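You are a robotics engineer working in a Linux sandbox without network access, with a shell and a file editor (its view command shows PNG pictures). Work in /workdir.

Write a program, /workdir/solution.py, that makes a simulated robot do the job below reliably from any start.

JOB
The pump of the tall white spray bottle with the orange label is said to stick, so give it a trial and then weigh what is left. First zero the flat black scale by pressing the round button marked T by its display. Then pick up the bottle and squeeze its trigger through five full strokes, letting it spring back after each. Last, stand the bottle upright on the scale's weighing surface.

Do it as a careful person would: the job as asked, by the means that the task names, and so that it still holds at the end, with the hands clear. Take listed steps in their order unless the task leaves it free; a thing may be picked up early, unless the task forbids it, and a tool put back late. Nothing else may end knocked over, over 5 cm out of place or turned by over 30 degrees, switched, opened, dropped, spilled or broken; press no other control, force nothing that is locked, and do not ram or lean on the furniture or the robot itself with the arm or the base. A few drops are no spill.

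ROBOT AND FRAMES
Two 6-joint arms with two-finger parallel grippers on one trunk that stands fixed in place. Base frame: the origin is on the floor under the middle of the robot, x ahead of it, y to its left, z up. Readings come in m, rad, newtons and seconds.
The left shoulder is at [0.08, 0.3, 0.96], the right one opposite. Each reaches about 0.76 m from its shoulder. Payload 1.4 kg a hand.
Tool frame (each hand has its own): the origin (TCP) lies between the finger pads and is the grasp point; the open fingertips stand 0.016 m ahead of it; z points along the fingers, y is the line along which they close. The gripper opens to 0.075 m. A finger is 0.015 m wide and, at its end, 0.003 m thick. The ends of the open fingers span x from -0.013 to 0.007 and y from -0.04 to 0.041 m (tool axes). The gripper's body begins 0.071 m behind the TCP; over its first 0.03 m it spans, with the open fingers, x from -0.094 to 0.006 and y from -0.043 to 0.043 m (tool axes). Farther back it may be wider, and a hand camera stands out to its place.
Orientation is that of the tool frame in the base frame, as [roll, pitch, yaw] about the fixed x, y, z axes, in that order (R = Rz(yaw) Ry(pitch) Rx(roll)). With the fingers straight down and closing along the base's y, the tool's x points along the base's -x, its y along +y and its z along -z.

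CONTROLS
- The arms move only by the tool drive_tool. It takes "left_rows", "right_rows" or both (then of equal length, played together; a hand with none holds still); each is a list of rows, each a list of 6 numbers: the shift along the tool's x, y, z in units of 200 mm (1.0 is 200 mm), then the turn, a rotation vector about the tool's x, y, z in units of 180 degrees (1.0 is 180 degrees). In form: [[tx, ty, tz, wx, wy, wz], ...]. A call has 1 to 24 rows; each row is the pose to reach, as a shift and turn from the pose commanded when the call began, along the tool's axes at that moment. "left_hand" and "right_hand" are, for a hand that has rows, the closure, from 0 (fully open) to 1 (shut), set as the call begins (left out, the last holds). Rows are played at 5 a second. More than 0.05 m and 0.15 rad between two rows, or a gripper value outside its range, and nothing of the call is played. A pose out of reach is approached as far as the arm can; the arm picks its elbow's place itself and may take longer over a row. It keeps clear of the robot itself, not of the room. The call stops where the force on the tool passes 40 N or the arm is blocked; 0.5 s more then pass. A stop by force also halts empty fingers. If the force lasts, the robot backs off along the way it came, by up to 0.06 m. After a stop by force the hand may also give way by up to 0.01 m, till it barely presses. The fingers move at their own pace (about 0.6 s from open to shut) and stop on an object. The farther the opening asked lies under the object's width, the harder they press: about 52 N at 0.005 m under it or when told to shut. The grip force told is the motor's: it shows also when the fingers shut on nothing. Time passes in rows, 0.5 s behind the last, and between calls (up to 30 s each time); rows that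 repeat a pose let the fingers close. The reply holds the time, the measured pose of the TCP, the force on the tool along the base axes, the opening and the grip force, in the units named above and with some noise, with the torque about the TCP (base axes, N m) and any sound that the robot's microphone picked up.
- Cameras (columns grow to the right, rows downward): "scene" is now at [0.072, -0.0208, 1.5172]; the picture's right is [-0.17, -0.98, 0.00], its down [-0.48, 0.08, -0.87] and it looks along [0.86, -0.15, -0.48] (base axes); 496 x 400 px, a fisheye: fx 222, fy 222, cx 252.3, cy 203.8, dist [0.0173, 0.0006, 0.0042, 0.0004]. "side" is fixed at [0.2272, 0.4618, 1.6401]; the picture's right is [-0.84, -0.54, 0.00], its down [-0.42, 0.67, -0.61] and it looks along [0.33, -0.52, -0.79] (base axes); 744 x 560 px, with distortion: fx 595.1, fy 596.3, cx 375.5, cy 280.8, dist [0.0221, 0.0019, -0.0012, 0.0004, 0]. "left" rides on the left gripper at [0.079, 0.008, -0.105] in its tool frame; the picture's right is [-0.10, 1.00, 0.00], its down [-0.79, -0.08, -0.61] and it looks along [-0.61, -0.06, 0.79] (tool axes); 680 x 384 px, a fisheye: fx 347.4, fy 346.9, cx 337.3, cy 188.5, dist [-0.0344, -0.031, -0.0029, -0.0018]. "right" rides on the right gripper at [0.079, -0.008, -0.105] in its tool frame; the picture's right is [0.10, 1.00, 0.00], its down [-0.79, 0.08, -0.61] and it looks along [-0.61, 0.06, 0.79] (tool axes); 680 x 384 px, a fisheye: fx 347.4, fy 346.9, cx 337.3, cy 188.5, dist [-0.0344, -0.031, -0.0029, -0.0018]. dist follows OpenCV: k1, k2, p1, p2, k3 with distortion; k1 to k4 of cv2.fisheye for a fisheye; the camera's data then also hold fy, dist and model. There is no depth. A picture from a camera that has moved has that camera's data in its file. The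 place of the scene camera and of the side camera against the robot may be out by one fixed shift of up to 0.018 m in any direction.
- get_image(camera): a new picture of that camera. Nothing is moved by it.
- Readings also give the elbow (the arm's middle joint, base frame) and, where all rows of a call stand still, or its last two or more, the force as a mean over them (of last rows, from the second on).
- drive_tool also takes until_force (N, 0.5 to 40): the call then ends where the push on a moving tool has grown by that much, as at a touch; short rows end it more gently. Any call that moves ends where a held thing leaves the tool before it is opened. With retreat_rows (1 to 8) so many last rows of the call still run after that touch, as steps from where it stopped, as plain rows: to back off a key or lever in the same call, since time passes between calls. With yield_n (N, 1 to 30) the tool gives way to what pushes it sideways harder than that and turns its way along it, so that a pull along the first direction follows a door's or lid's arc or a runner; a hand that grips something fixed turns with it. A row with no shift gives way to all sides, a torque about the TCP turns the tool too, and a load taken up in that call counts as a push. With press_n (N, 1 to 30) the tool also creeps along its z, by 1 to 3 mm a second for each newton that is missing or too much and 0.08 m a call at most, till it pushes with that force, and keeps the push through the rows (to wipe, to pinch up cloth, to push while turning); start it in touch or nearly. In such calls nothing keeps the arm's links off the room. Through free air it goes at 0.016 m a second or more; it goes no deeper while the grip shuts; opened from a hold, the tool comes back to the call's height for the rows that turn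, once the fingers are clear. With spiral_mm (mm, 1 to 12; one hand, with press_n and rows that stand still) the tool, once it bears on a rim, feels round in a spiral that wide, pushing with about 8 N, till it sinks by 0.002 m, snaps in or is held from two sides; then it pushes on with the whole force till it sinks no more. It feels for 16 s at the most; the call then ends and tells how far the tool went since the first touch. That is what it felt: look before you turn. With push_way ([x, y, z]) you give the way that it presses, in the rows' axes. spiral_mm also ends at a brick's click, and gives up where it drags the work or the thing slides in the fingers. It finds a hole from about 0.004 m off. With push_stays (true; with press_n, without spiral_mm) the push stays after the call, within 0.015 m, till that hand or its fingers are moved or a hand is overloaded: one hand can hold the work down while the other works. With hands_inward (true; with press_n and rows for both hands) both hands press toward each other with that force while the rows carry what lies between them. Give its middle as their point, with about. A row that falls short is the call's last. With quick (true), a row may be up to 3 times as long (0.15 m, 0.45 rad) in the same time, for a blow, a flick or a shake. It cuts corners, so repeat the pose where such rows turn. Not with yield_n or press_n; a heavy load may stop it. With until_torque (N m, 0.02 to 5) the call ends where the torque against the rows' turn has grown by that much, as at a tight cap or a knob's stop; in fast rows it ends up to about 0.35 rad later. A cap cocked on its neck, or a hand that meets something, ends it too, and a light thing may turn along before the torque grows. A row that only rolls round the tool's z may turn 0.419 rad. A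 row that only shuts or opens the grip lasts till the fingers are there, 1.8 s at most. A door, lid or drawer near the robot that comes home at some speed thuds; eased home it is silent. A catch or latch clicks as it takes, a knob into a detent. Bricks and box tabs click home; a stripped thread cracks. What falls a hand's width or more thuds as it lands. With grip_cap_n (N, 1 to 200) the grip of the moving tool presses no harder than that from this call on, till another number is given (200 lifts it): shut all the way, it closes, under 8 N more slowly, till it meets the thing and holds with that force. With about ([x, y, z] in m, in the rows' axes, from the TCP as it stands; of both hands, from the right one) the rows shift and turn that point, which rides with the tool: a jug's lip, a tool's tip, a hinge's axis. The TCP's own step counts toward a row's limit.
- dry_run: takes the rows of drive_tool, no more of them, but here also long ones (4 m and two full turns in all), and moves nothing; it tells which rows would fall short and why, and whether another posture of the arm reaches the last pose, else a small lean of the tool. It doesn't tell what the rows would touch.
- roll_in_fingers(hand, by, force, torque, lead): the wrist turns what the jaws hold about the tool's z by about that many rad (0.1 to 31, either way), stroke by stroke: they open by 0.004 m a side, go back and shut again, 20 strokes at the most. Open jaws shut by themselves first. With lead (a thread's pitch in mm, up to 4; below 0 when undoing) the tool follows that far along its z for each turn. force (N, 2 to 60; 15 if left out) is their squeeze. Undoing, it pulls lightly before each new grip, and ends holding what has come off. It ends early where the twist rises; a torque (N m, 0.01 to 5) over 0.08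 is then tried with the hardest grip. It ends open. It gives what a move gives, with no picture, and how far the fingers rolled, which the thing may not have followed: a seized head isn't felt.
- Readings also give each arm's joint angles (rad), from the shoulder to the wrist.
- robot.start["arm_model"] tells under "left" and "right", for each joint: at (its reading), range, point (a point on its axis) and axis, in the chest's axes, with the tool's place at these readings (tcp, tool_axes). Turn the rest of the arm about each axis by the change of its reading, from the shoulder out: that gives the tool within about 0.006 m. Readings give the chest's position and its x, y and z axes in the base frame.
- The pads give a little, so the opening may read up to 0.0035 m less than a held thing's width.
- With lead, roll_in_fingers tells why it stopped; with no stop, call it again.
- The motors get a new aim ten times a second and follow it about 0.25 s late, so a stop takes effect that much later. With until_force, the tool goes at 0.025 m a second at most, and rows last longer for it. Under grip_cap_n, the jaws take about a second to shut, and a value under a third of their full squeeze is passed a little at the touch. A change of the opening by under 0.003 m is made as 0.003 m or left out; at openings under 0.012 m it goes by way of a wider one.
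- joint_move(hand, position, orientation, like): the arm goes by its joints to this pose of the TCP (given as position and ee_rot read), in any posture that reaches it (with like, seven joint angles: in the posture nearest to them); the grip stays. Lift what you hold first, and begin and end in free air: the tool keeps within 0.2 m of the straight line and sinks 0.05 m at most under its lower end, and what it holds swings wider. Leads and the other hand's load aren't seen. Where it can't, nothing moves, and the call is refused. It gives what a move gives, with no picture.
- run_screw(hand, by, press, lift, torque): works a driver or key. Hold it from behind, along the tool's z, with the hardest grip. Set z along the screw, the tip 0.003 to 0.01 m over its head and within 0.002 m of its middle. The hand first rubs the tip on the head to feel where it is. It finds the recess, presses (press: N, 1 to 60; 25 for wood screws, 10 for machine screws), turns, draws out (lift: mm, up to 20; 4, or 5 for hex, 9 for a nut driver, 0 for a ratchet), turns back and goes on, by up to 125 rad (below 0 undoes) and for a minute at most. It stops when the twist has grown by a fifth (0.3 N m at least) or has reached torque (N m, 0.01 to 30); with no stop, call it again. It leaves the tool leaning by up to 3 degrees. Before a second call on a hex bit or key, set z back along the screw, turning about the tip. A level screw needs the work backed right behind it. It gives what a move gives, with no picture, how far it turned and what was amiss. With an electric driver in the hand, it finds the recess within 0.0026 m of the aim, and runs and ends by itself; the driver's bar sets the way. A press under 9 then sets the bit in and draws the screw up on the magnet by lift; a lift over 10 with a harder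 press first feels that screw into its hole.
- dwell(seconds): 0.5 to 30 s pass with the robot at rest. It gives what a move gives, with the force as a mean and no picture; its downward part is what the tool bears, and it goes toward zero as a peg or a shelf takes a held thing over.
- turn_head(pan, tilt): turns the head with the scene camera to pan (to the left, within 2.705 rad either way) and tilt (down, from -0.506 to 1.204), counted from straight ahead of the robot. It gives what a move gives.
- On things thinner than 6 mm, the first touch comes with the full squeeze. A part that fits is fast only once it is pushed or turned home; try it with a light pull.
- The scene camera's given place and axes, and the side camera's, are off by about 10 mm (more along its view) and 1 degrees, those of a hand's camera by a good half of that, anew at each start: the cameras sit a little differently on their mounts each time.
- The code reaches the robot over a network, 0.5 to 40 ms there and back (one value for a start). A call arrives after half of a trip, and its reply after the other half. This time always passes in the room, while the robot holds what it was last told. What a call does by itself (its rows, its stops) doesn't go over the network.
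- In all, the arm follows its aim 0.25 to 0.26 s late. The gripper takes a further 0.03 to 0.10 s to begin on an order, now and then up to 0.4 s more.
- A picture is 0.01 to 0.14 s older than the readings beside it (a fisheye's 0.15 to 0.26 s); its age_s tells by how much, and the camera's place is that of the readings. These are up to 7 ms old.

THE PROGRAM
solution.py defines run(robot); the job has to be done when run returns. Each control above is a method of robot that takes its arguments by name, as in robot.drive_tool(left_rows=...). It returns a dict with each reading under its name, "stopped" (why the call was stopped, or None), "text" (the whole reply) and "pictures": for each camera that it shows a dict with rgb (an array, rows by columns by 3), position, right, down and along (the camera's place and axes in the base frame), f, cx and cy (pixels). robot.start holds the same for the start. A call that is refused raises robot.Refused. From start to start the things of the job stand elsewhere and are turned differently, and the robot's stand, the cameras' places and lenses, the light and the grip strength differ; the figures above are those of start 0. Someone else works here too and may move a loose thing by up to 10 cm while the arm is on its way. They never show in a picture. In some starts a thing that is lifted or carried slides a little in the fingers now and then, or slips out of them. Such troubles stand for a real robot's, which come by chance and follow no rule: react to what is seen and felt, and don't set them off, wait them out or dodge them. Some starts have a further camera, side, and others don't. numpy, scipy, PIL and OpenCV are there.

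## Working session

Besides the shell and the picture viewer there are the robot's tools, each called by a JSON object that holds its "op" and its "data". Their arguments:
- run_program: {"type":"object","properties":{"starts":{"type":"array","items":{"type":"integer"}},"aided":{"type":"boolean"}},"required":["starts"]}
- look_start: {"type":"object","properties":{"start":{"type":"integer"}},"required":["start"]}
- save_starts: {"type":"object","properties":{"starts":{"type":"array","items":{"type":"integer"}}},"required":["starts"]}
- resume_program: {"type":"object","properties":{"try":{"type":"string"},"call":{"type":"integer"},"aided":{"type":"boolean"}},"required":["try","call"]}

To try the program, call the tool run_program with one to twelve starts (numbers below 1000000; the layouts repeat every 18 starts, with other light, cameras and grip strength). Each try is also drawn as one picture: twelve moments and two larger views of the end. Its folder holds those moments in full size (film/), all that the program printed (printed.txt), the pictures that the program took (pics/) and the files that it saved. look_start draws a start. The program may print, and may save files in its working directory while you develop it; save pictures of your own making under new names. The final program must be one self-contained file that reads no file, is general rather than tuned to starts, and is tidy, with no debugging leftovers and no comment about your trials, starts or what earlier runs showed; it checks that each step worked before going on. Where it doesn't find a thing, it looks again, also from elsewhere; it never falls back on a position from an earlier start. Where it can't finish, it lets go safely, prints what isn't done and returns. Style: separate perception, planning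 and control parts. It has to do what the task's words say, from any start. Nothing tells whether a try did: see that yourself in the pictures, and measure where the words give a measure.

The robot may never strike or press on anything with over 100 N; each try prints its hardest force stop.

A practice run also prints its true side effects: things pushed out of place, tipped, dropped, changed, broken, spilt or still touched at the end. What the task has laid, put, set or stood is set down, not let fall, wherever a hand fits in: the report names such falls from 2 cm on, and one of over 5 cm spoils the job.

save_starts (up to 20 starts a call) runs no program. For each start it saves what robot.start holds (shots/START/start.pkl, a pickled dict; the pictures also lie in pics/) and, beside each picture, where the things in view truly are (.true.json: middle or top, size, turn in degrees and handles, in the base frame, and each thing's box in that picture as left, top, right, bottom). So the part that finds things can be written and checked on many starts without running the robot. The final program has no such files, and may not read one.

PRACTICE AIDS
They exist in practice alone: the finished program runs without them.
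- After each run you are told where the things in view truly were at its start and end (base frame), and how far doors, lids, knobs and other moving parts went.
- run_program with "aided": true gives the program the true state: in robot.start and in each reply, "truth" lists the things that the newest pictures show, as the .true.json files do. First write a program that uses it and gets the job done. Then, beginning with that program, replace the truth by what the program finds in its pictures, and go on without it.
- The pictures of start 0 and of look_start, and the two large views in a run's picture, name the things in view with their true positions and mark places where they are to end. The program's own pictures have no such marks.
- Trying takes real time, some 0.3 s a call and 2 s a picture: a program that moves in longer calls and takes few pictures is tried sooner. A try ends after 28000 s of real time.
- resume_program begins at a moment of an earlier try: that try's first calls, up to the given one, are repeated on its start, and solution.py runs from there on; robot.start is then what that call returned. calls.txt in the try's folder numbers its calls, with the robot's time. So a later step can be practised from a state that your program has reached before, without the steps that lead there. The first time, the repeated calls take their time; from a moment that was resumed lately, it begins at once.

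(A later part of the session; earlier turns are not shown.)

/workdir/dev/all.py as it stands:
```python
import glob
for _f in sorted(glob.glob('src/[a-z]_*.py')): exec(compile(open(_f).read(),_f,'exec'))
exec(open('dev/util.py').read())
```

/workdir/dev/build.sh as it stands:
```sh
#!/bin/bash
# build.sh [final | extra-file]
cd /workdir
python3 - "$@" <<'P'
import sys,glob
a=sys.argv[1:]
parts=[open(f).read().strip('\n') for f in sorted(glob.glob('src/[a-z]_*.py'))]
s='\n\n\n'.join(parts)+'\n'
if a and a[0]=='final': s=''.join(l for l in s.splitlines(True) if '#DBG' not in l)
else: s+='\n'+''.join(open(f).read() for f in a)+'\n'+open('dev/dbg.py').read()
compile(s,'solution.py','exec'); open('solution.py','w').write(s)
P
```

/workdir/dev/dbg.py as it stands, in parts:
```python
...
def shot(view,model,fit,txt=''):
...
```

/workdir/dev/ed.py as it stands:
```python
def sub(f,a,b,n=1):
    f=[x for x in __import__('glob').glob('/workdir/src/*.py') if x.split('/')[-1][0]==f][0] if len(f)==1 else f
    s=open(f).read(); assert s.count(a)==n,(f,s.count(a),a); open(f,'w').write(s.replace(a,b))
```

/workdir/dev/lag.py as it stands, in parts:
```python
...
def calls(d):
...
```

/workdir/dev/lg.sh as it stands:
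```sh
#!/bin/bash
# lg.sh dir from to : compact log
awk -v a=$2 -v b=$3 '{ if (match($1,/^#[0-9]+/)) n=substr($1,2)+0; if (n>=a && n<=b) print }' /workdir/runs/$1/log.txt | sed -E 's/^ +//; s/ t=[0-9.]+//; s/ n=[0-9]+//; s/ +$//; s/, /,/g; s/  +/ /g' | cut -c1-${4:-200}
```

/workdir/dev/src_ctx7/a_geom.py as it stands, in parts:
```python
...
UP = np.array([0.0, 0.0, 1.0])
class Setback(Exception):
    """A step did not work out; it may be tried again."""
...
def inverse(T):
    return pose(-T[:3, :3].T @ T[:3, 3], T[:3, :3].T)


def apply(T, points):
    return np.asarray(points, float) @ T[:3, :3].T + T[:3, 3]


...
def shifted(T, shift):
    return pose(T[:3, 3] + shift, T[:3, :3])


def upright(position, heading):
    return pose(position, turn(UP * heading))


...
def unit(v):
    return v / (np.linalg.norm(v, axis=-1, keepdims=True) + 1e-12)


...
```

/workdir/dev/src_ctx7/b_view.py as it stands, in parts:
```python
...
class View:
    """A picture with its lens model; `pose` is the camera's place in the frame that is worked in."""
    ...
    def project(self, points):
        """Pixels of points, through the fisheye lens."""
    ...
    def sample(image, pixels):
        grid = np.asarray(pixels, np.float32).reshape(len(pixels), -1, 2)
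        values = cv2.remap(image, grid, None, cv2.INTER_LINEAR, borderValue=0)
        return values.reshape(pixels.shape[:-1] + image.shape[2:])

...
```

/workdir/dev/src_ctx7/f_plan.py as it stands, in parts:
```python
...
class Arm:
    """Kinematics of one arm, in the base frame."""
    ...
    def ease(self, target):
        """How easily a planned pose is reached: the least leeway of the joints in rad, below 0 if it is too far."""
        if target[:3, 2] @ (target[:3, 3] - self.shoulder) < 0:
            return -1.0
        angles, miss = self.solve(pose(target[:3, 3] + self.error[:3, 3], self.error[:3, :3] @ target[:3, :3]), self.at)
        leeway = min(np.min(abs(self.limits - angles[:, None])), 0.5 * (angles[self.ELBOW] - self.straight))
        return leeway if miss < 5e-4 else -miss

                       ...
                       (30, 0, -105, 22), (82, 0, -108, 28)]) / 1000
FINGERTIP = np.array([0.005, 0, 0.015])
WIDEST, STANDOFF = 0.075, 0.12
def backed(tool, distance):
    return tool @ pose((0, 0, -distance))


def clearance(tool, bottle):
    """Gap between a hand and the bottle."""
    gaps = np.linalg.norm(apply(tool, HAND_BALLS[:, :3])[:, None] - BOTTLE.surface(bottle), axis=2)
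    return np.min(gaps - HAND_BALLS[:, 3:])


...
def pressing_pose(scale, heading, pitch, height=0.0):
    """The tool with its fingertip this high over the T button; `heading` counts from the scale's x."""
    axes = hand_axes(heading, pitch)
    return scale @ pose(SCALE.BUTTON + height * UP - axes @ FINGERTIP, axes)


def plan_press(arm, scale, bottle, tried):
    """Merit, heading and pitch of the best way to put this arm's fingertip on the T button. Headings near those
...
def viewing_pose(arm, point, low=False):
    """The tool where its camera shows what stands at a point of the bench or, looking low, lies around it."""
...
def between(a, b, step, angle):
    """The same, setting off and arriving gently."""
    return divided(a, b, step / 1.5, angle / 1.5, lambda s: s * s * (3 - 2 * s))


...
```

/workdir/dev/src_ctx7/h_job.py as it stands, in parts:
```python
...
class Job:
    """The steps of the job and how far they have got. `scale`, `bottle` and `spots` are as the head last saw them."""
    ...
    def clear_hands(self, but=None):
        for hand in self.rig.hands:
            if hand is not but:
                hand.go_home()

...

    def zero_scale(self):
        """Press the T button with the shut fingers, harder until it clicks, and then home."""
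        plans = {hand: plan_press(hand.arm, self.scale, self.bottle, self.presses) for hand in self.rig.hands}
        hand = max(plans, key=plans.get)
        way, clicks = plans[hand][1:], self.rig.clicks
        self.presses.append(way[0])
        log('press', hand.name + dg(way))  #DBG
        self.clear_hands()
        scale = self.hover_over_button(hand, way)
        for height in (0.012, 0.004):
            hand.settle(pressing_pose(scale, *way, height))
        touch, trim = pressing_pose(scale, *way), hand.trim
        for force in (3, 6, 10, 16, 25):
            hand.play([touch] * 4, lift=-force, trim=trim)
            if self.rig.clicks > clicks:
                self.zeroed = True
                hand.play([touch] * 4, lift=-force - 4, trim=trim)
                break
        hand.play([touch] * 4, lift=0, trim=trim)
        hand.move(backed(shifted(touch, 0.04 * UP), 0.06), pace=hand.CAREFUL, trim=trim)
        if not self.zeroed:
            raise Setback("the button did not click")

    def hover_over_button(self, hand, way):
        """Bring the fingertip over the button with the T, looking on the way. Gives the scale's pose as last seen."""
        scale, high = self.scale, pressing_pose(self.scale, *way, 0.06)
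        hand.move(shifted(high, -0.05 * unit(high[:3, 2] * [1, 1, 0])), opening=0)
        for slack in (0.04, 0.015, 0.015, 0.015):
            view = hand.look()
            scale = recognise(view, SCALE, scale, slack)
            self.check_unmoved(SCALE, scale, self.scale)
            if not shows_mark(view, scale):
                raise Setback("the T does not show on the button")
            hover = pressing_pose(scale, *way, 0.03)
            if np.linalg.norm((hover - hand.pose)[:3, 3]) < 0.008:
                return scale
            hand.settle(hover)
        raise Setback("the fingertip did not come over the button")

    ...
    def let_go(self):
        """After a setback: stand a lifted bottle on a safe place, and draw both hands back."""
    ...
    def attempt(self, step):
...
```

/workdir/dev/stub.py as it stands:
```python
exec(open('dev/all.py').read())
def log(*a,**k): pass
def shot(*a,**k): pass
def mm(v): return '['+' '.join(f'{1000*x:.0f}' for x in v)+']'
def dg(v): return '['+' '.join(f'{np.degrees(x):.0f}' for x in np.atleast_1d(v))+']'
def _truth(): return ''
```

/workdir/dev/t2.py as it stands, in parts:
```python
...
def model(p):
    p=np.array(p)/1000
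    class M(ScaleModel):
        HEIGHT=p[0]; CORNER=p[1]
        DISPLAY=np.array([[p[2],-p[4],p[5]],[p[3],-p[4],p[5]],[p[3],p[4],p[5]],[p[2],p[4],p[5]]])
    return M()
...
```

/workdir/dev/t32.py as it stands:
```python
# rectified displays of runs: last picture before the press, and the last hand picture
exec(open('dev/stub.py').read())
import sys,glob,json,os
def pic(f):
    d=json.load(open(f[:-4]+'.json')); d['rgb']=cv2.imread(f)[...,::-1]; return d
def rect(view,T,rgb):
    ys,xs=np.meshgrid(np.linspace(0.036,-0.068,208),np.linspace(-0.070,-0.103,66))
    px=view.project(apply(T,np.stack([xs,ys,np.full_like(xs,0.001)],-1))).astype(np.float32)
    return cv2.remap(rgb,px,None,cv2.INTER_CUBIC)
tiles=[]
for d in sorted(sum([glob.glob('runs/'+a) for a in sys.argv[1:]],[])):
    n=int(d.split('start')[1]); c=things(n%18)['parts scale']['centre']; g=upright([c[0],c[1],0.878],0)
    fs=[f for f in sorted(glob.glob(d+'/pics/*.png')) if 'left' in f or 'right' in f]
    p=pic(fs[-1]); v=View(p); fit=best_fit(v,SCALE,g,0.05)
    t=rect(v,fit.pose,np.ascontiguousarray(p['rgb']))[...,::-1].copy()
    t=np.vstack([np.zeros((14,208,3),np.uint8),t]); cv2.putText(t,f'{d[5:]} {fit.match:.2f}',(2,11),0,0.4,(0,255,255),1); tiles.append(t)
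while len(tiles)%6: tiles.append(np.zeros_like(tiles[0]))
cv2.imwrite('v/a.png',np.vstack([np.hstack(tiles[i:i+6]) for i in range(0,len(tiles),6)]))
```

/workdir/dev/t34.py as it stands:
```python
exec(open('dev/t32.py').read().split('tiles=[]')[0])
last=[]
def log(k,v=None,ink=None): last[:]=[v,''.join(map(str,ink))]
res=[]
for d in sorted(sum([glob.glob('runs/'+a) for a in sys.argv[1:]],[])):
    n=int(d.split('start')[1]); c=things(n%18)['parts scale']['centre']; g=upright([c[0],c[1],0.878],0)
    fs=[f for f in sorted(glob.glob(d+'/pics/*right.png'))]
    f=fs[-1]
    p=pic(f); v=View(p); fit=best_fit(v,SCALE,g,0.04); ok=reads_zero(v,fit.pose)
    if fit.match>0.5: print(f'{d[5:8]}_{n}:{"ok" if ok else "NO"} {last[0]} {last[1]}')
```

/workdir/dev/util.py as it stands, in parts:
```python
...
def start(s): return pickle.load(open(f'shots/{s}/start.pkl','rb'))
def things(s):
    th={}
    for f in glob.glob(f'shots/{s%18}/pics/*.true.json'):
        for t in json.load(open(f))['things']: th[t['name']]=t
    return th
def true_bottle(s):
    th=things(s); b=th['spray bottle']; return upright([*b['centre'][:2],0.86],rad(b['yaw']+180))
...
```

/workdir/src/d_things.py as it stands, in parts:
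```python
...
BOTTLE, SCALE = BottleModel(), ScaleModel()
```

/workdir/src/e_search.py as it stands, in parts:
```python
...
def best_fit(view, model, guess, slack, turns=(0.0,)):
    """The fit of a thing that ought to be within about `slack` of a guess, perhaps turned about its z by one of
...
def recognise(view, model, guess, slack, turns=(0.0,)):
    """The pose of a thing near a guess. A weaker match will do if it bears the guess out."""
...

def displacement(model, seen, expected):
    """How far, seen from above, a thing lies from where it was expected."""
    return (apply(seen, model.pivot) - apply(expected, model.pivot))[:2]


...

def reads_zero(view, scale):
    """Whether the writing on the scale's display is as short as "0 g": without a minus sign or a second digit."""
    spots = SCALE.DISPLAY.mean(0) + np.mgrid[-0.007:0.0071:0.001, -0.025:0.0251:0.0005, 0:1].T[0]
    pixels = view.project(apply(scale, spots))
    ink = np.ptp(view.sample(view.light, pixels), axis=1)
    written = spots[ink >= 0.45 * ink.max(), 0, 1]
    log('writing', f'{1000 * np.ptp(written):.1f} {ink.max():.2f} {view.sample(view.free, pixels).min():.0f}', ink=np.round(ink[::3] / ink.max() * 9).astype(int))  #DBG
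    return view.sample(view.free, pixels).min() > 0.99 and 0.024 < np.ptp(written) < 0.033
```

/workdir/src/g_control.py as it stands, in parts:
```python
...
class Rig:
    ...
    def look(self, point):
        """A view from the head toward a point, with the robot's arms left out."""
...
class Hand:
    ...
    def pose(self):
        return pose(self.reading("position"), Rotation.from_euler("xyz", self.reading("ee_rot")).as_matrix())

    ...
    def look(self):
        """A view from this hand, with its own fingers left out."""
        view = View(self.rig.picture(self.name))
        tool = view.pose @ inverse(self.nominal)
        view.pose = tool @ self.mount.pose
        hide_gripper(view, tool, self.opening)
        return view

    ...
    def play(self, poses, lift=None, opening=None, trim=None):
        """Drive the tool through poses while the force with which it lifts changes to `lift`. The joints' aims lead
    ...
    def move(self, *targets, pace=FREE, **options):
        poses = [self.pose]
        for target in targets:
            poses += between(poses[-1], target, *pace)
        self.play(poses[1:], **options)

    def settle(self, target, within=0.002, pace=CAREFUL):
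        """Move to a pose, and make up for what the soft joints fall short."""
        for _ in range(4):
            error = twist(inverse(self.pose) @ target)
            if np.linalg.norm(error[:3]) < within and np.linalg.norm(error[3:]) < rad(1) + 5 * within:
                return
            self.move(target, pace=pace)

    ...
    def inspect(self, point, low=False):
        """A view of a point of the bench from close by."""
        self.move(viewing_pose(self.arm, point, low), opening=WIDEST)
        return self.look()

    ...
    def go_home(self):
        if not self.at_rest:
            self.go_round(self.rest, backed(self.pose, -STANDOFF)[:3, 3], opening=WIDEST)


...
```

```bash
cd /workdir && ls runs/015_start315/pics/*right.png | tail -1; tail -3 runs/015_start315/printed.txt; cat > /tmp/e5.py <<'P'
exec(open('dev/ed.py').read())
s=open('src/e_search.py').read()
s=s[:s.index('def reads_zero')]+'''def reads_zero(view, scale):
    """Whether the writing on the scale's display is as short as "0 g": without a minus sign or a second digit."""
    spots = SCALE.DISPLAY.mean(0) + np.mgrid[-0.007:0.0071:0.001, -0.025:0.0251:0.0005, 0:1].T[0]
    pixels = view.project(apply(scale, spots))
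    ink = np.ptp(view.sample(view.light, pixels), axis=1)
    written = spots[ink >= 0.55 * ink.max(), 0, 1]
    log('writing', f'{1000 * written.min():.1f} {1000 * written.max():.1f} {ink.max():.2f} {view.sample(view.free, pixels).min():.0f}')  #DBG
    return view.sample(view.free, pixels).min() > 0.99 and abs(written).max() < 0.0172
'''
open('src/e_search.py','w').write(s)
sub('f','FINGERTIP = np.array([0.005, 0, 0.015])','FINGERTIP = np.array([0.004, 0, 0.016])')
sub('e','''def displacement(''','''def refined(view, model, known):
    """A known pose made more exact by a close view, if that view shows the thing well."""
    fit = best_fit(view, model, known, 0.008)
    shot(view, model, fit, model.name)  #DBG
    agrees = np.linalg.norm(displacement(model, fit.pose, known)) < 0.008
    return fit.pose if agrees and fit.match > model.least_match else known


def displacement(''')
s=open('src/h_job.py').read()
a,b=s.index('    def zero_scale'),s.index('    def hover_over_button')
s=s[:a]+'''    def zero_scale(self):
        """Press the T button, and see that the display reads zero with the hand off the scale."""
        plans = {hand: plan_press(hand.arm, self.scale, self.bottle, self.presses) for hand in self.rig.hands}
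        hand = max(plans, key=plans.get)
        way = plans[hand][1:]
        self.presses.append(way[0])
        log('press', hand.name + dg(way))  #DBG
        self.clear_hands()
        scale = self.hover_over_button(hand, way)
        self.press_button(hand, way, scale)
        view = hand.inspect(apply(self.scale, SCALE.DISPLAY.mean(0)), low=True)
        self.zeroed = reads_zero(view, recognise(view, SCALE, scale, 0.04))
        if not self.zeroed:
            raise Setback("the display does not read zero")

    def press_button(self, hand, way, scale):
        """Press with the shut fingers, harder until the button clicks, and then home; and draw back."""
        before = self.rig.clicks
        hand.settle(pressing_pose(scale, *way, 0.012))
        scale = refined(hand.look(), SCALE, scale)
        hand.settle(pressing_pose(scale, *way, 0.004))
        touch, trim = pressing_pose(scale, *way), hand.trim
        for force in (3, 6, 10, 16, 25):
            hand.play([touch] * 4, lift=-force, trim=trim)
            if self.rig.clicks > before:
                hand.play([touch] * 4, lift=-force - 4, trim=trim)
                break
        hand.look()  #DBG
        hand.play([touch] * 4, lift=0, trim=trim)
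        hand.move(backed(shifted(touch, 0.04 * UP), 0.06), pace=hand.CAREFUL, trim=trim)
        if self.rig.clicks == before:
            raise Setback("the button did not click")

'''+s[b:]
open('src/h_job.py','w').write(s)
P
python3 /tmp/e5.py; sed -i "s/^def log.*/def log(k,v=None): last[:]=[v,'']/" dev/t34.py; python3 dev/t34.py '011*' '012*' '015*' '018*' '024*' '029*' '030*' '031*' | paste - - - -; grep -n -A4 'def inspect' src/g_control.py
```

```text
runs/015_start315/pics/391_right.png
Setback: the left arm was stopped: stopped in row 4 (left hand): the arm was blocked; the commanded pose is now the measured one
Not done: 5 strokes of the trigger, standing the bottle on the scale
calls 381 t=581 cpu=133
011_110:ok -14.0 15.0 0.80 1 	011_114:ok -14.0 15.0 0.81 1 	011_120:ok -13.5 15.0 0.66 1 	012_113:ok -14.0 15.5 0.56 1 
012_117:ok -14.0 15.5 0.62 1 	012_118:ok -13.5 15.0 0.69 1 	012_122:NO -18.5 -4.5 4.94 0 	015_306:ok -13.5 15.0 0.89 1 
015_307:ok -14.0 15.0 0.78 1 	015_308:ok -13.5 15.0 0.80 1 	015_311:ok -14.0 15.0 0.69 1 	015_312:ok -14.0 15.0 0.73 1 
015_315:NO -14.5 17.5 0.27 1 	015_316:ok -14.0 15.0 0.79 1 	018_399:ok -13.5 15.5 0.53 1 	018_404:NO 12.5 15.0 4.81 0 
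018_407:ok -13.5 15.0 0.66 1 	018_408:ok -14.0 15.5 0.57 1 	018_409:ok -14.0 15.0 0.66 1 	018_410:NO -25.0 -18.5 5.00 0 
018_411:ok -14.0 15.5 0.58 1 	018_412:ok -14.0 15.0 0.66 1 	018_413:ok -14.0 16.0 0.40 1 	024_113:ok -14.0 15.5 0.53 1 
024_118:ok -14.0 15.0 0.68 1 	024_315:ok -14.0 15.5 0.58 1 	024_404:ok -14.0 15.0 0.68 1 	024_409:ok -14.0 15.5 0.60 1 
029_504:ok -14.0 15.0 0.71 1 	029_505:ok -14.0 15.5 0.57 1 	029_506:ok -14.0 15.0 0.75 1 	029_508:ok -14.0 15.0 0.67 1 
029_510:ok -13.5 14.5 0.93 1 	029_511:ok -14.0 15.5 0.55 1 	029_515:ok -14.0 15.0 0.66 1 	029_517:ok -14.0 15.0 0.94 1 
029_518:NO -4.5 9.5 5.04 0 	029_520:ok -14.0 15.0 0.75 1 	030_13:ok -14.0 15.0 0.86 1 	030_17:ok -14.5 16.0 0.36 1 
030_504:ok -13.5 15.0 0.79 1 	031_612:ok -13.5 15.0 0.69 1 	031_613:ok -14.0 15.0 0.53 1 	031_614:ok -14.0 15.0 0.62 1 
031_615:ok -14.0 15.5 0.54 1 	031_616:ok -13.5 15.0 0.77 1 	031_617:ok -14.0 15.0 0.64 1 	031_618:ok -14.0 15.5 0.56 1 
031_619:ok -14.0 15.0 0.76 1 	031_620:ok -14.0 15.0 0.66 1 	031_621:ok -14.0 15.0 0.54 1 	031_622:NO -23.5 23.5 0.55 1 
031_623:ok -13.5 15.0 0.81 1 			
153:    def inspect(self, point, low=False):
154-        """A view of a point of the bench from close by."""
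155-        self.move(viewing_pose(self.arm, point, low), opening=WIDEST)
156-        return self.look()
157-
```

```bash
cd /workdir && cat > dev/t35.py <<'P'
exec(open('dev/stub.py').read())
for s in range(18):
    st=start(s); ch=pose(st['chest position'],np.transpose(st['chest axes']))
    A={h:Arm(st['arm_model'][h],ch) for h in('left','right')}
    sc=upright([*things(s)['parts scale']['centre'][:2],0.878],0); b=true_bottle(s); tried=[]; out=[]
    for k in range(4):
        P={h:plan_press(A[h],sc,b,tried) for h in A}; h=max(P,key=P.get); way=P[h][1:]; tried.append(way[0])
        r=backed(shifted(pressing_pose(sc,*way),0.04*UP),0.06); v=viewing_pose(A[h],apply(sc,SCALE.DISPLAY.mean(0)),True)
        path=[r]+between(r,v,0.04,0.13)
        view=View(st['pictures'][h]); nom=inverse(pose(st[h+'_position'],Rotation.from_euler('xyz',st[h+'_ee_rot']).as_matrix()))@view.pose
        view.pose=v@nom; px=view.project(apply(sc,SCALE.DISPLAY))
        out.append(f"{h[0]} e{min(A[h].ease(t) for t in path):.2f} b{A[h].ease(backed(v,STANDOFF)):.2f} c{1000*min(clearance(t,b) for t in path):.0f} r{px[:,1].min():.0f}")
    print(s,' | '.join(out))
P
python3 dev/t35.py; dev/build.sh
```

```text
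0 l e0.51 b-1.00 c106 r60 | l e0.52 b-1.00 c100 r60 | l e0.51 b-1.00 c106 r60 | l e0.52 b-1.00 c100 r60
1 l e0.52 b-1.00 c188 r61 | l e0.52 b-1.00 c168 r61 | l e0.52 b-1.00 c205 r61 | r e0.49 b0.09 c131 r58
2 l e0.46 b-1.00 c138 r61 | l e0.46 b-1.00 c121 r61 | l e0.46 b-1.00 c154 r61 | r e0.54 b0.09 c84 r58
3 l e0.50 b-1.00 c244 r60 | l e0.50 b-1.00 c228 r60 | l e0.50 b-1.00 c261 r60 | l e0.50 b-1.00 c244 r60
4 l e0.46 b-1.00 c220 r60 | l e0.46 b-1.00 c203 r60 | l e0.46 b-1.00 c237 r60 | r e0.54 b0.09 c157 r57
5 l e0.44 b-1.00 c223 r60 | l e0.44 b-1.00 c218 r60 | l e0.44 b-1.00 c251 r60 | r e0.52 b0.09 c170 r56
6 r e0.53 b-1.00 c112 r57 | l e0.49 b-1.00 c168 r59 | r e0.53 b-1.00 c127 r57 | r e0.52 b-1.00 c103 r57
7 r e0.50 b0.10 c68 r58 | l e0.49 b-1.00 c118 r59 | l e0.51 b-1.00 c105 r59 | l e0.50 b-1.00 c143 r59
8 l e0.52 b-1.00 c227 r60 | l e0.52 b-1.00 c207 r60 | l e0.52 b-1.00 c246 r60 | r e0.49 b0.09 c166 r57
9 l e0.50 b-1.00 c135 r61 | l e0.50 b-1.00 c118 r61 | l e0.50 b-1.00 c152 r61 | l e0.50 b-1.00 c135 r61
10 r e0.51 b0.10 c95 r58 | l e0.49 b-1.00 c155 r59 | r e0.46 b0.10 c114 r58 | r e0.52 b0.10 c70 r58
11 l e0.46 b-1.00 c99 r60 | l e0.46 b-1.00 c104 r60 | l e0.46 b-1.00 c99 r60 | l e0.46 b-1.00 c82 r60
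12 l e0.48 b-1.00 c198 r60 | l e0.50 b-1.00 c180 r60 | l e0.49 b-1.00 c226 r60 | l e0.48 b-1.00 c198 r60
13 l e0.51 b-1.00 c73 r60 | l e0.51 b-1.00 c73 r60 | l e0.51 b-1.00 c73 r60 | l e0.51 b-1.00 c73 r60
14 r e0.53 b-1.00 c145 r58 | l e0.49 b-1.00 c214 r59 | r e0.53 b-1.00 c156 r58 | r e0.52 b-1.00 c110 r58
15 r e0.51 b0.10 c111 r58 | l e0.49 b-1.00 c176 r60 | r e0.46 b0.10 c132 r58 | r e0.52 b0.10 c77 r58
16 l e0.50 b-1.00 c118 r61 | l e0.50 b-1.00 c102 r61 | l e0.50 b-1.00 c136 r61 | l e0.50 b-1.00 c118 r61
17 l e0.48 b-1.00 c111 r60 | l e0.50 b-1.00 c102 r60 | l e0.49 b-1.00 c125 r60 | l e0.48 b-1.00 c111 r60
```

```bash
cd /workdir && cat > /tmp/e6.py <<'P'
exec(open('dev/ed.py').read())
sub('h','''        view = hand.inspect(apply(self.scale, SCALE.DISPLAY.mean(0)), low=True)
''','''        view = hand.inspect(apply(self.scale, SCALE.DISPLAY.mean(0)), low=True)
        hand.go_home()
''')
P
python3 /tmp/e6.py; cat > dev/x_press2.py <<'P'
_refined = refined
_first = [True]
def refined(view, model, known):
    T = _refined(view, model, known)
    if _first[0]:
        _first[0] = False
        return shifted(T, 0.0095 * unit(view.pose[:3, 2] * [1, 1, 0]))
    return T
def run(robot):
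    job = Job(robot)
    for _ in range(4):
        if not job.attempt(job.advance): job.let_go()
        if job.zeroed: break
    print('zeroed', job.zeroed)
P
dev/build.sh dev/x_press2.py
```

```text
(no output)
```

{"op": "run_program", "data": {"starts": [622,407,504]}}

```text
start 622: the program ran to its end; ended at 88 s after 55 calls; force stops 0; side effects: none; picture: runs/034_start622/film.png
truly, at the start (base frame, m): parts scale tare button middle [0.579, -0.005, 0.879], slid to -0.0 (shut 0.0, open 0.002); spray bottle middle [0.644, -0.172, 0.995], turned -151.0 degrees; spray bottle trigger middle [0.676, -0.154, 1.085], turned to -0.0 degrees (shut 0.0, open 20.0); parts scale pan top [0.683, 0.05, 0.878], turned -90.0 degrees; big nut middle [0.6, 0.43, 0.864], turned -50.0 degrees; long bolt middle [0.641, 0.481, 0.865], turned 20.0 degrees; big nut middle [0.692, 0.455, 0.864], turned -70.0 degrees; big nut middle [0.71, 0.435, 0.864], turned -90.0 degrees; vice screw bar middle [0.46, 0.65, 0.906], turned to 0.0 degrees (shut 0.0, open 200.0); parts scale middle [0.665, 0.05, 0.869], turned -90.0 degrees; long bolt middle [0.697, 0.518, 0.865], turned -138.0 degrees; vice jaw middle [0.535, 0.65, 0.93], slid to 0.0 (shut 0.0, open 0.08); long bolt middle [0.748, 0.468, 0.865], turned -98.0 degrees; left workbench drawer middle [0.779, 0.319, 0.735], slid to 0.0 (shut 0.0, open 0.544); wire brush middle [0.806, 0.22, 0.88], turned -88.0 degrees; right workbench drawer middle [0.779, -0.419, 0.735], slid to 0.0 (shut 0.0, open 0.544)
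truly, at the end (base frame, m): parts scale tare button middle [0.579, -0.005, 0.879], slid to -0.0 (shut 0.0, open 0.002); spray bottle middle [0.644, -0.172, 0.995], turned -151.0 degrees; spray bottle trigger middle [0.676, -0.154, 1.085], turned to -0.0 degrees (shut 0.0, open 20.0); parts scale pan top [0.683, 0.05, 0.878], turned -90.0 degrees; big nut middle [0.6, 0.43, 0.864], turned -50.0 degrees; long bolt middle [0.641, 0.481, 0.865], turned 20.0 degrees; vice jaw middle [0.535, 0.65, 0.93], slid to 0.0 (shut 0.0, open 0.08); big nut middle [0.692, 0.455, 0.864], turned -70.0 degrees; big nut middle [0.71, 0.435, 0.864], turned -90.0 degrees
truly, parts that move: parts scale tare button slides from 0 (shut) to 2 (open) mm: -0 at the start, -0 to 2 on the way, -0 at the end; spray bottle trigger turns from 0 (shut) to 20 (open) degrees: -0 at the start, -0 to -0 on the way, -0 at the end; vice screw bar turns from 0 (shut) to 200 (open) degrees: 0 at the start, 0 to 0 on the way, 0 at the end; vice jaw slides from 0 (shut) to 80 (open) mm: 0 at the start, 0 to 0 on the way, 0 at the end; left workbench drawer slides from 0 (shut) to 544 (open) mm: 0 at the start, 0 to 0 on the way, 0 at the end; right workbench drawer slides from 0 (shut) to 544 (open) mm: 0 at the start, 0 to 0 on the way, 0 at the end; bracket bolt turns from 0 (shut) to 200 (open) degrees: 0 at the start, 0 to 0 on the way, 0 at the end; started screw turns from 0 (shut) to 1656 (open) degrees: 0 at the start, 0 to 0 on the way, 0 at the end
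Setback: the button did not click
zeroed True
calls 55 t=88 cpu=20

start 407: the program ran to its end; ended at 84 s after 51 calls; force stops 0; side effects: none; picture: runs/034_start407/film.png
truly, at the start (base frame, m): parts scale tare button middle [0.529, 0.045, 0.879], slid to -0.0 (shut 0.0, open 0.002); spray bottle middle [0.556, -0.068, 0.995], turned 10.0 degrees; spray bottle trigger middle [0.519, -0.075, 1.085], turned to -0.0 degrees (shut 0.0, open 20.0); parts scale pan top [0.633, 0.1, 0.878], turned -90.0 degrees; big nut middle [0.55, 0.48, 0.864], turned -50.0 degrees; parts scale middle [0.615, 0.1, 0.869], turned -90.0 degrees; long bolt middle [0.591, 0.531, 0.865], turned 20.0 degrees; big nut middle [0.642, 0.505, 0.864], turned -70.0 degrees; big nut middle [0.66, 0.485, 0.864], turned -90.0 degrees; wire brush middle [0.756, 0.27, 0.88], turned -88.0 degrees; right workbench drawer middle [0.729, -0.369, 0.735], slid to 0.0 (shut 0.0, open 0.544); left workbench drawer middle [0.729, 0.369, 0.735], slid to 0.0 (shut 0.0, open 0.544); long bolt middle [0.647, 0.568, 0.865], turned -138.0 degrees; long bolt middle [0.698, 0.518, 0.865], turned -98.0 degrees; cross screwdriver middle [0.775, -0.38, 0.875], turned 98.0 degrees; hammer middle [0.798, -0.09, 0.876], turned -93.0 degrees
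truly, at the end (base frame, m): parts scale tare button middle [0.529, 0.045, 0.879], slid to -0.0 (shut 0.0, open 0.002); spray bottle middle [0.556, -0.068, 0.995], turned 10.0 degrees; spray bottle trigger middle [0.519, -0.075, 1.085], turned to -0.0 degrees (shut 0.0, open 20.0); parts scale pan top [0.633, 0.1, 0.878], turned -90.0 degrees; big nut middle [0.55, 0.48, 0.864], turned -50.0 degrees; parts scale middle [0.615, 0.1, 0.869], turned -90.0 degrees; long bolt middle [0.591, 0.531, 0.865], turned 20.0 degrees; big nut middle [0.642, 0.505, 0.864], turned -70.0 degrees; big nut middle [0.66, 0.485, 0.864], turned -90.0 degrees; vice jaw middle [0.485, 0.7, 0.93], slid to 0.0 (shut 0.0, open 0.08)
truly, parts that move: parts scale tare button slides from 0 (shut) to 2 (open) mm: -0 at the start, -0 to 2 on the way, -0 at the end; spray bottle trigger turns from 0 (shut) to 20 (open) degrees: -0 at the start, -0 to -0 on the way, -0 at the end; right workbench drawer slides from 0 (shut) to 544 (open) mm: 0 at the start, 0 to 0 on the way, 0 at the end; left workbench drawer slides from 0 (shut) to 544 (open) mm: 0 at the start, 0 to 0 on the way, 0 at the end; vice jaw slides from 0 (shut) to 80 (open) mm: 0 at the start, 0 to 0 on the way, 0 at the end; vice screw bar turns from 0 (shut) to 200 (open) degrees: 0 at the start, 0 to 0 on the way, 0 at the end; bracket bolt turns from 0 (shut) to 200 (open) degrees: 0 at the start, 0 to 0 on the way, 0 at the end; started nail slides from 0 (shut) to 24 (open) mm: 0 at the start, 0 to 0 on the way, 0 at the end
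Setback: the button did not click
zeroed True
calls 51 t=84 cpu=19

start 504: the program ran to its end; ended at 45 s after 26 calls; force stops 0; side effects: none; picture: runs/034_start504/film.png
truly, at the start (base frame, m): parts scale tare button middle [0.579, 0.045, 0.879], slid to -0.0 (shut 0.0, open 0.002); spray bottle middle [0.587, -0.079, 0.995], turned 82.0 degrees; spray bottle trigger middle [0.582, -0.116, 1.085], turned to -0.0 degrees (shut 0.0, open 20.0); parts scale pan top [0.683, 0.1, 0.878], turned -90.0 degrees; big nut middle [0.6, 0.48, 0.864], turned -50.0 degrees; long bolt middle [0.641, 0.531, 0.865], turned 20.0 degrees; parts scale middle [0.665, 0.1, 0.869], turned -90.0 degrees; big nut middle [0.692, 0.505, 0.864], turned -70.0 degrees; big nut middle [0.71, 0.485, 0.864], turned -90.0 degrees; vice screw bar middle [0.46, 0.7, 0.906], turned to 0.0 degrees (shut 0.0, open 200.0); long bolt middle [0.697, 0.568, 0.865], turned -138.0 degrees; right workbench drawer middle [0.779, -0.369, 0.735], slid to 0.0 (shut 0.0, open 0.544); wire brush middle [0.806, 0.27, 0.88], turned -88.0 degrees; long bolt middle [0.748, 0.518, 0.865], turned -98.0 degrees; left workbench drawer middle [0.779, 0.369, 0.735], slid to 0.0 (shut 0.0, open 0.544); vice jaw middle [0.535, 0.7, 0.93], slid to 0.0 (shut 0.0, open 0.08)
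truly, at the end (base frame, m): parts scale tare button middle [0.579, 0.045, 0.879], slid to -0.0 (shut 0.0, open 0.002); spray bottle middle [0.587, -0.079, 0.995], turned 82.0 degrees; spray bottle trigger middle [0.582, -0.116, 1.085], turned to -0.0 degrees (shut 0.0, open 20.0); parts scale pan top [0.683, 0.1, 0.878], turned -90.0 degrees; big nut middle [0.6, 0.48, 0.864], turned -50.0 degrees; long bolt middle [0.641, 0.531, 0.865], turned 20.0 degrees; parts scale middle [0.665, 0.1, 0.869], turned -90.0 degrees
truly, parts that move: parts scale tare button slides from 0 (shut) to 2 (open) mm: -0 at the start, -0 to 0.2 on the way, -0 at the end; spray bottle trigger turns from 0 (shut) to 20 (open) degrees: -0 at the start, -0 to -0 on the way, -0 at the end; vice screw bar turns from 0 (shut) to 200 (open) degrees: 0 at the start, 0 to 0 on the way, 0 at the end; right workbench drawer slides from 0 (shut) to 544 (open) mm: 0 at the start, 0 to 0 on the way, 0 at the end; left workbench drawer slides from 0 (shut) to 544 (open) mm: 0 at the start, 0 to 0 on the way, 0 at the end; vice jaw slides from 0 (shut) to 80 (open) mm: 0 at the start, 0 to 0 on the way, 0 at the end; started nail slides from 0 (shut) to 24 (open) mm: 0 at the start, 0 to 0 on the way, 0 at the end
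zeroed True
calls 26 t=45 cpu=11
```

```bash
cd /workdir && for s in 622 407 504; do echo == $s; dev/lg.sh 034_start$s 8 90 130 | grep -E 'press|SEE scale|writing|click|SETB|stopped'; done
```

```text
== 622
#8 press right[30 43]
#11 SEE scale m=0.68 s=760 [584 8 891] up[-3 -1] h[2]
#13 SEE scale m=0.64 s=903 [583 6 891] up[-3 -1] h[2]
#18 SEE scale m=0.50 s=679 [582 5 891] up[-3 -1] h[2]
#28 SETBACK the button did not click
#34 press left[-30 43]
#37 SEE scale m=0.80 s=1102 [583 -12 885] up[-2 -0] h[1]
#40 SEE scale m=0.75 s=1324 [582 -12 885] up[-2 -0] h[1]
#45 SEE scale m=0.57 s=1147 [582 -11 886] up[-2 -0] h[1]
#48 l p=[574 -5 899] e=[0 1 -0][-0 -0 -0] Fz=4 o=0.0 g41/0 L-3.0 lag0.090 heard: click
#55 SEE scale m=0.78 s=573 [593 -3 885] up[-2 -1] h[1]
#55 writing -12.0 15.0 0.74 1
== 407
#8 press left[-60 50]
#11 SEE scale m=0.71 s=969 [535 33 889] up[-4 0] h[0]
#13 SEE scale m=0.72 s=826 [533 30 888] up[-4 1] h[1]
#18 SEE scale m=0.64 s=1032 [531 32 889] up[-3 1] h[0]
#28 SETBACK the button did not click
#34 press left[-40 43]
#37 SEE scale m=0.66 s=852 [533 33 895] up[-4 1] h[1]
#39 SEE scale m=0.71 s=1103 [531 32 893] up[-4 1] h[1]
#42 SEE scale m=0.54 s=1050 [530 32 892] up[-4 1] h[1]
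#44 l p=[522 37 907] e=[0 -1 1][-0 -0 0] Fz=5 o=0.0 g45/0 L-3.0 lag0.102 heard: click
#51 SEE scale m=0.76 s=507 [547 44 904] up[-3 0] h[1]
#51 writing -13.0 14.5 0.45 1
== 504
#8 press left[-56 40]
#11 SEE scale m=0.62 s=780 [581 41 868] up[4 1] h[0]
#13 SEE scale m=0.54 s=989 [581 44 872] up[5 1] h[-0]
#16 SEE scale m=0.37 s=788 [576 53 874] up[6 0] h[2]
#17 l p=[582 48 889] e=[1 3 -0][-0 0 0] Fz=0 o=0.0 g34/0 heard: click
#19 l p=[582 45 886] e=[1 0 0][0 -0 0] Fz=4 o=0.0 g33/0 L-3.0 lag0.079 heard: click
#26 SEE scale m=0.78 s=539 [575 48 854] up[4 1] h[1]
#26 writing -14.0 14.5 0.52 1
```

```bash
cd /workdir && dev/lg.sh 034_start504 12 24 130; python3 - <<'P'
import pickle,glob,collections
A=pickle.load(open('runs/034_start504/calls.pkl','rb'))
for i in (17,19): print(i,{k:v for k,v in A[i][2].items() if k in('heard','t')}, [l for l in A[i][2]['text'].split('\n') if 'left_' not in l and 'right_' not in l])
c=collections.Counter()
for f in glob.glob('runs/*/calls.pkl'):
    try:
        for k,a,r in pickle.load(open(f,'rb')):
            if r.get('heard'): c[str(r['heard'])]+=1
    except Exception as e: pass
print(c)
P
ls runs/034_start504/pics/*left.png | tr '\n' ' '; rm -f v/a.png; python3 - <<'P'
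import cv2,glob,numpy as np
r=[]
for s,idx in ((504,(-3,-2)),(622,(-3,-2))):
    fs=sorted(glob.glob(f'/workdir/runs/034_start{s}/pics/*left.png'))
    for i in idx:
        im=cv2.imread(fs[i])[::-1,::-1][190:290,270:420]; im=(255*(im/255.)**0.6).astype(np.uint8)
        r.append(cv2.resize(im,None,fx=4,fy=4,interpolation=cv2.INTER_CUBIC))
cv2.imwrite('/workdir/v/a.png',np.vstack([np.hstack(r[:2]),np.hstack(r[2:])]))
P
```

```text
#12 l p=[578 48 913] e=[-1 -1 1][-0 -1 -1] Fz=-1 o=0.0 g33/0
#13 SEE scale m=0.54 s=989 [581 44 872] up[5 1] h[-0]
#13 offset [2 -19]
#13 mark 0.7551098
#14 l p=[578 50 901] e=[0 -2 3][0 0 -0] Fz=0 o=0.0 g33/0
#15 l p=[577 52 896] e=[-0 -1 -2][0 0 -0] Fz=1 o=0.0 g34/0
#16 SEE scale m=0.37 s=788 [576 53 874] up[6 0] h[2]
#17 l p=[582 48 889] e=[1 3 -0][-0 0 0] Fz=0 o=0.0 g34/0 heard: click
#18 l p=[582 45 889] e=[-0 1 -0][-0 -0 0] Fz=-0 o=0.0 g33/0
#19 l p=[582 45 886] e=[1 0 0][0 -0 0] Fz=4 o=0.0 g33/0 L-3.0 lag0.079 heard: click
#20 l p=[582 45 884] e=[1 1 -1][0 0 0] Fz=8 o=0.0 g34/0 L-7.0 lag0.168
#22 l p=[583 43 886] e=[1 -2 1][-0 -0 -0] Fz=0 o=0.0 g34/0
#23 l p=[561 80 951] e=[2 -3 -14][1 1 0] Fz=-2 o=0.0 g34/0
#24 l p=[352 201 1076] e=[-0 0 4][-0 -1 -1] Fz=-0 o=74.5 g0/0
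17 {'t': 32.4, 'heard': 'click'} ['t: 32.4', "left joints allow a turn about the tool's z of: [1.571, -2.443]", 'chest position: [0.0001, 0.0001, 0.96]', 'chest axes: [[1.0, 0.0, 0.0], [0.0, 1.0, 0.0], [0.0, 0.0, 1.0]]', 'head pan, tilt: [-0.138, 0.81]', 'heard: click']
19 {'t': 34.8, 'heard': 'click'} ['t: 34.8', "left joints allow a turn about the tool's z of: [1.571, -2.443]", 'chest position: [-0.0, 0.0001, 0.96]', 'chest axes: [[1.0, 0.0, 0.0001], [0.0, 1.0, 0.0], [-0.0001, 0.0, 1.0]]', 'head pan, tilt: [-0.138, 0.81]', 'heard: click']
Counter({'click': 361, 'thud': 1, 'thud, thud, thud': 1})
runs/034_start504/pics/000_left.png runs/034_start504/pics/004_left.png runs/034_start504/pics/014_left.png runs/034_start504/pics/016_left.png runs/034_start504/pics/020_left.png runs/034_start504/pics/026_left.png runs/034_start504/pics/031_left.png 
```

View /workdir/v/a.png

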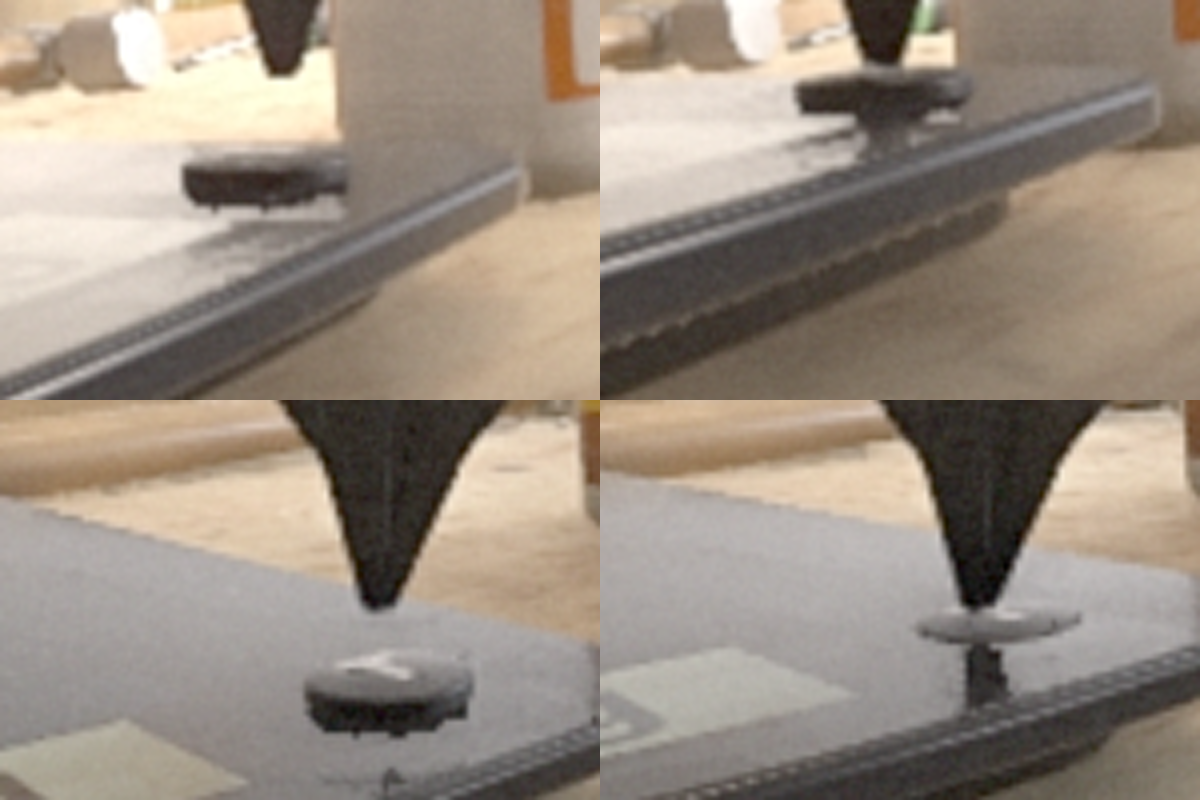

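```bash
cd /workdir && dev/build.sh final && python3 -B -c "import solution; print('ok')" && awk 'length>120 {print FILENAME": "FNR}' solution.py; grep -nE 'DBG|[^.]\blog\(|shot\(|_target|_truth|open\(|pickle|truth' solution.py; cp solution.py dev/final_v2.py; md5sum solution.py; sed -n '/def zero_scale/,/def handle_bottle/p' solution.py
```

```text
ok
96746bc8a3d1ea6b5206fb76cb3a711a  solution.py
    def zero_scale(self):
        """Press the T button, and see that the display reads zero with the hand off the scale."""
        plans = {hand: plan_press(hand.arm, self.scale, self.bottle, self.presses) for hand in self.rig.hands}
        hand = max(plans, key=plans.get)
        way = plans[hand][1:]
        self.presses.append(way[0])
        self.clear_hands()
        scale = self.hover_over_button(hand, way)
        self.press_button(hand, way, scale)
        view = hand.inspect(apply(self.scale, SCALE.DISPLAY.mean(0)), low=True)
        hand.go_home()
        self.zeroed = reads_zero(view, recognise(view, SCALE, scale, 0.04))
        if not self.zeroed:
            raise Setback("the display does not read zero")

    def press_button(self, hand, way, scale):
        """Press with the shut fingers, harder until the button clicks, and then home; and draw back."""
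        before = self.rig.clicks
        hand.settle(pressing_pose(scale, *way, 0.012))
        scale = refined(hand.look(), SCALE, scale)
        hand.settle(pressing_pose(scale, *way, 0.004))
        touch, trim = pressing_pose(scale, *way), hand.trim
        for force in (3, 6, 10, 16, 25):
            hand.play([touch] * 4, lift=-force, trim=trim)
            if self.rig.clicks > before:
                hand.play([touch] * 4, lift=-force - 4, trim=trim)
                break
        hand.play([touch] * 4, lift=0, trim=trim)
        hand.move(backed(shifted(touch, 0.04 * UP), 0.06), pace=hand.CAREFUL, trim=trim)
        if self.rig.clicks == before:
            raise Setback("the button did not click")

    def hover_over_button(self, hand, way):
        """Bring the fingertip over the button with the T, looking on the way. Gives the scale's pose as last seen."""
        scale, high = self.scale, pressing_pose(self.scale, *way, 0.06)
        hand.move(shifted(high, -0.05 * unit(high[:3, 2] * [1, 1, 0])), opening=0)
        for slack in (0.04, 0.015, 0.015, 0.015):
            view = hand.look()
            scale = recognise(view, SCALE, scale, slack)
            self.check_unmoved(SCALE, scale, self.scale)
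            if not shows_mark(view, scale):
                raise Setback("the T does not show on the button")
            hover = pressing_pose(scale, *way, 0.03)
            if np.linalg.norm((hover - hand.pose)[:3, 3]) < 0.008:
                return scale
            hand.settle(hover)
        raise Setback("the fingertip did not come over the button")

    def handle_bottle(self):
```

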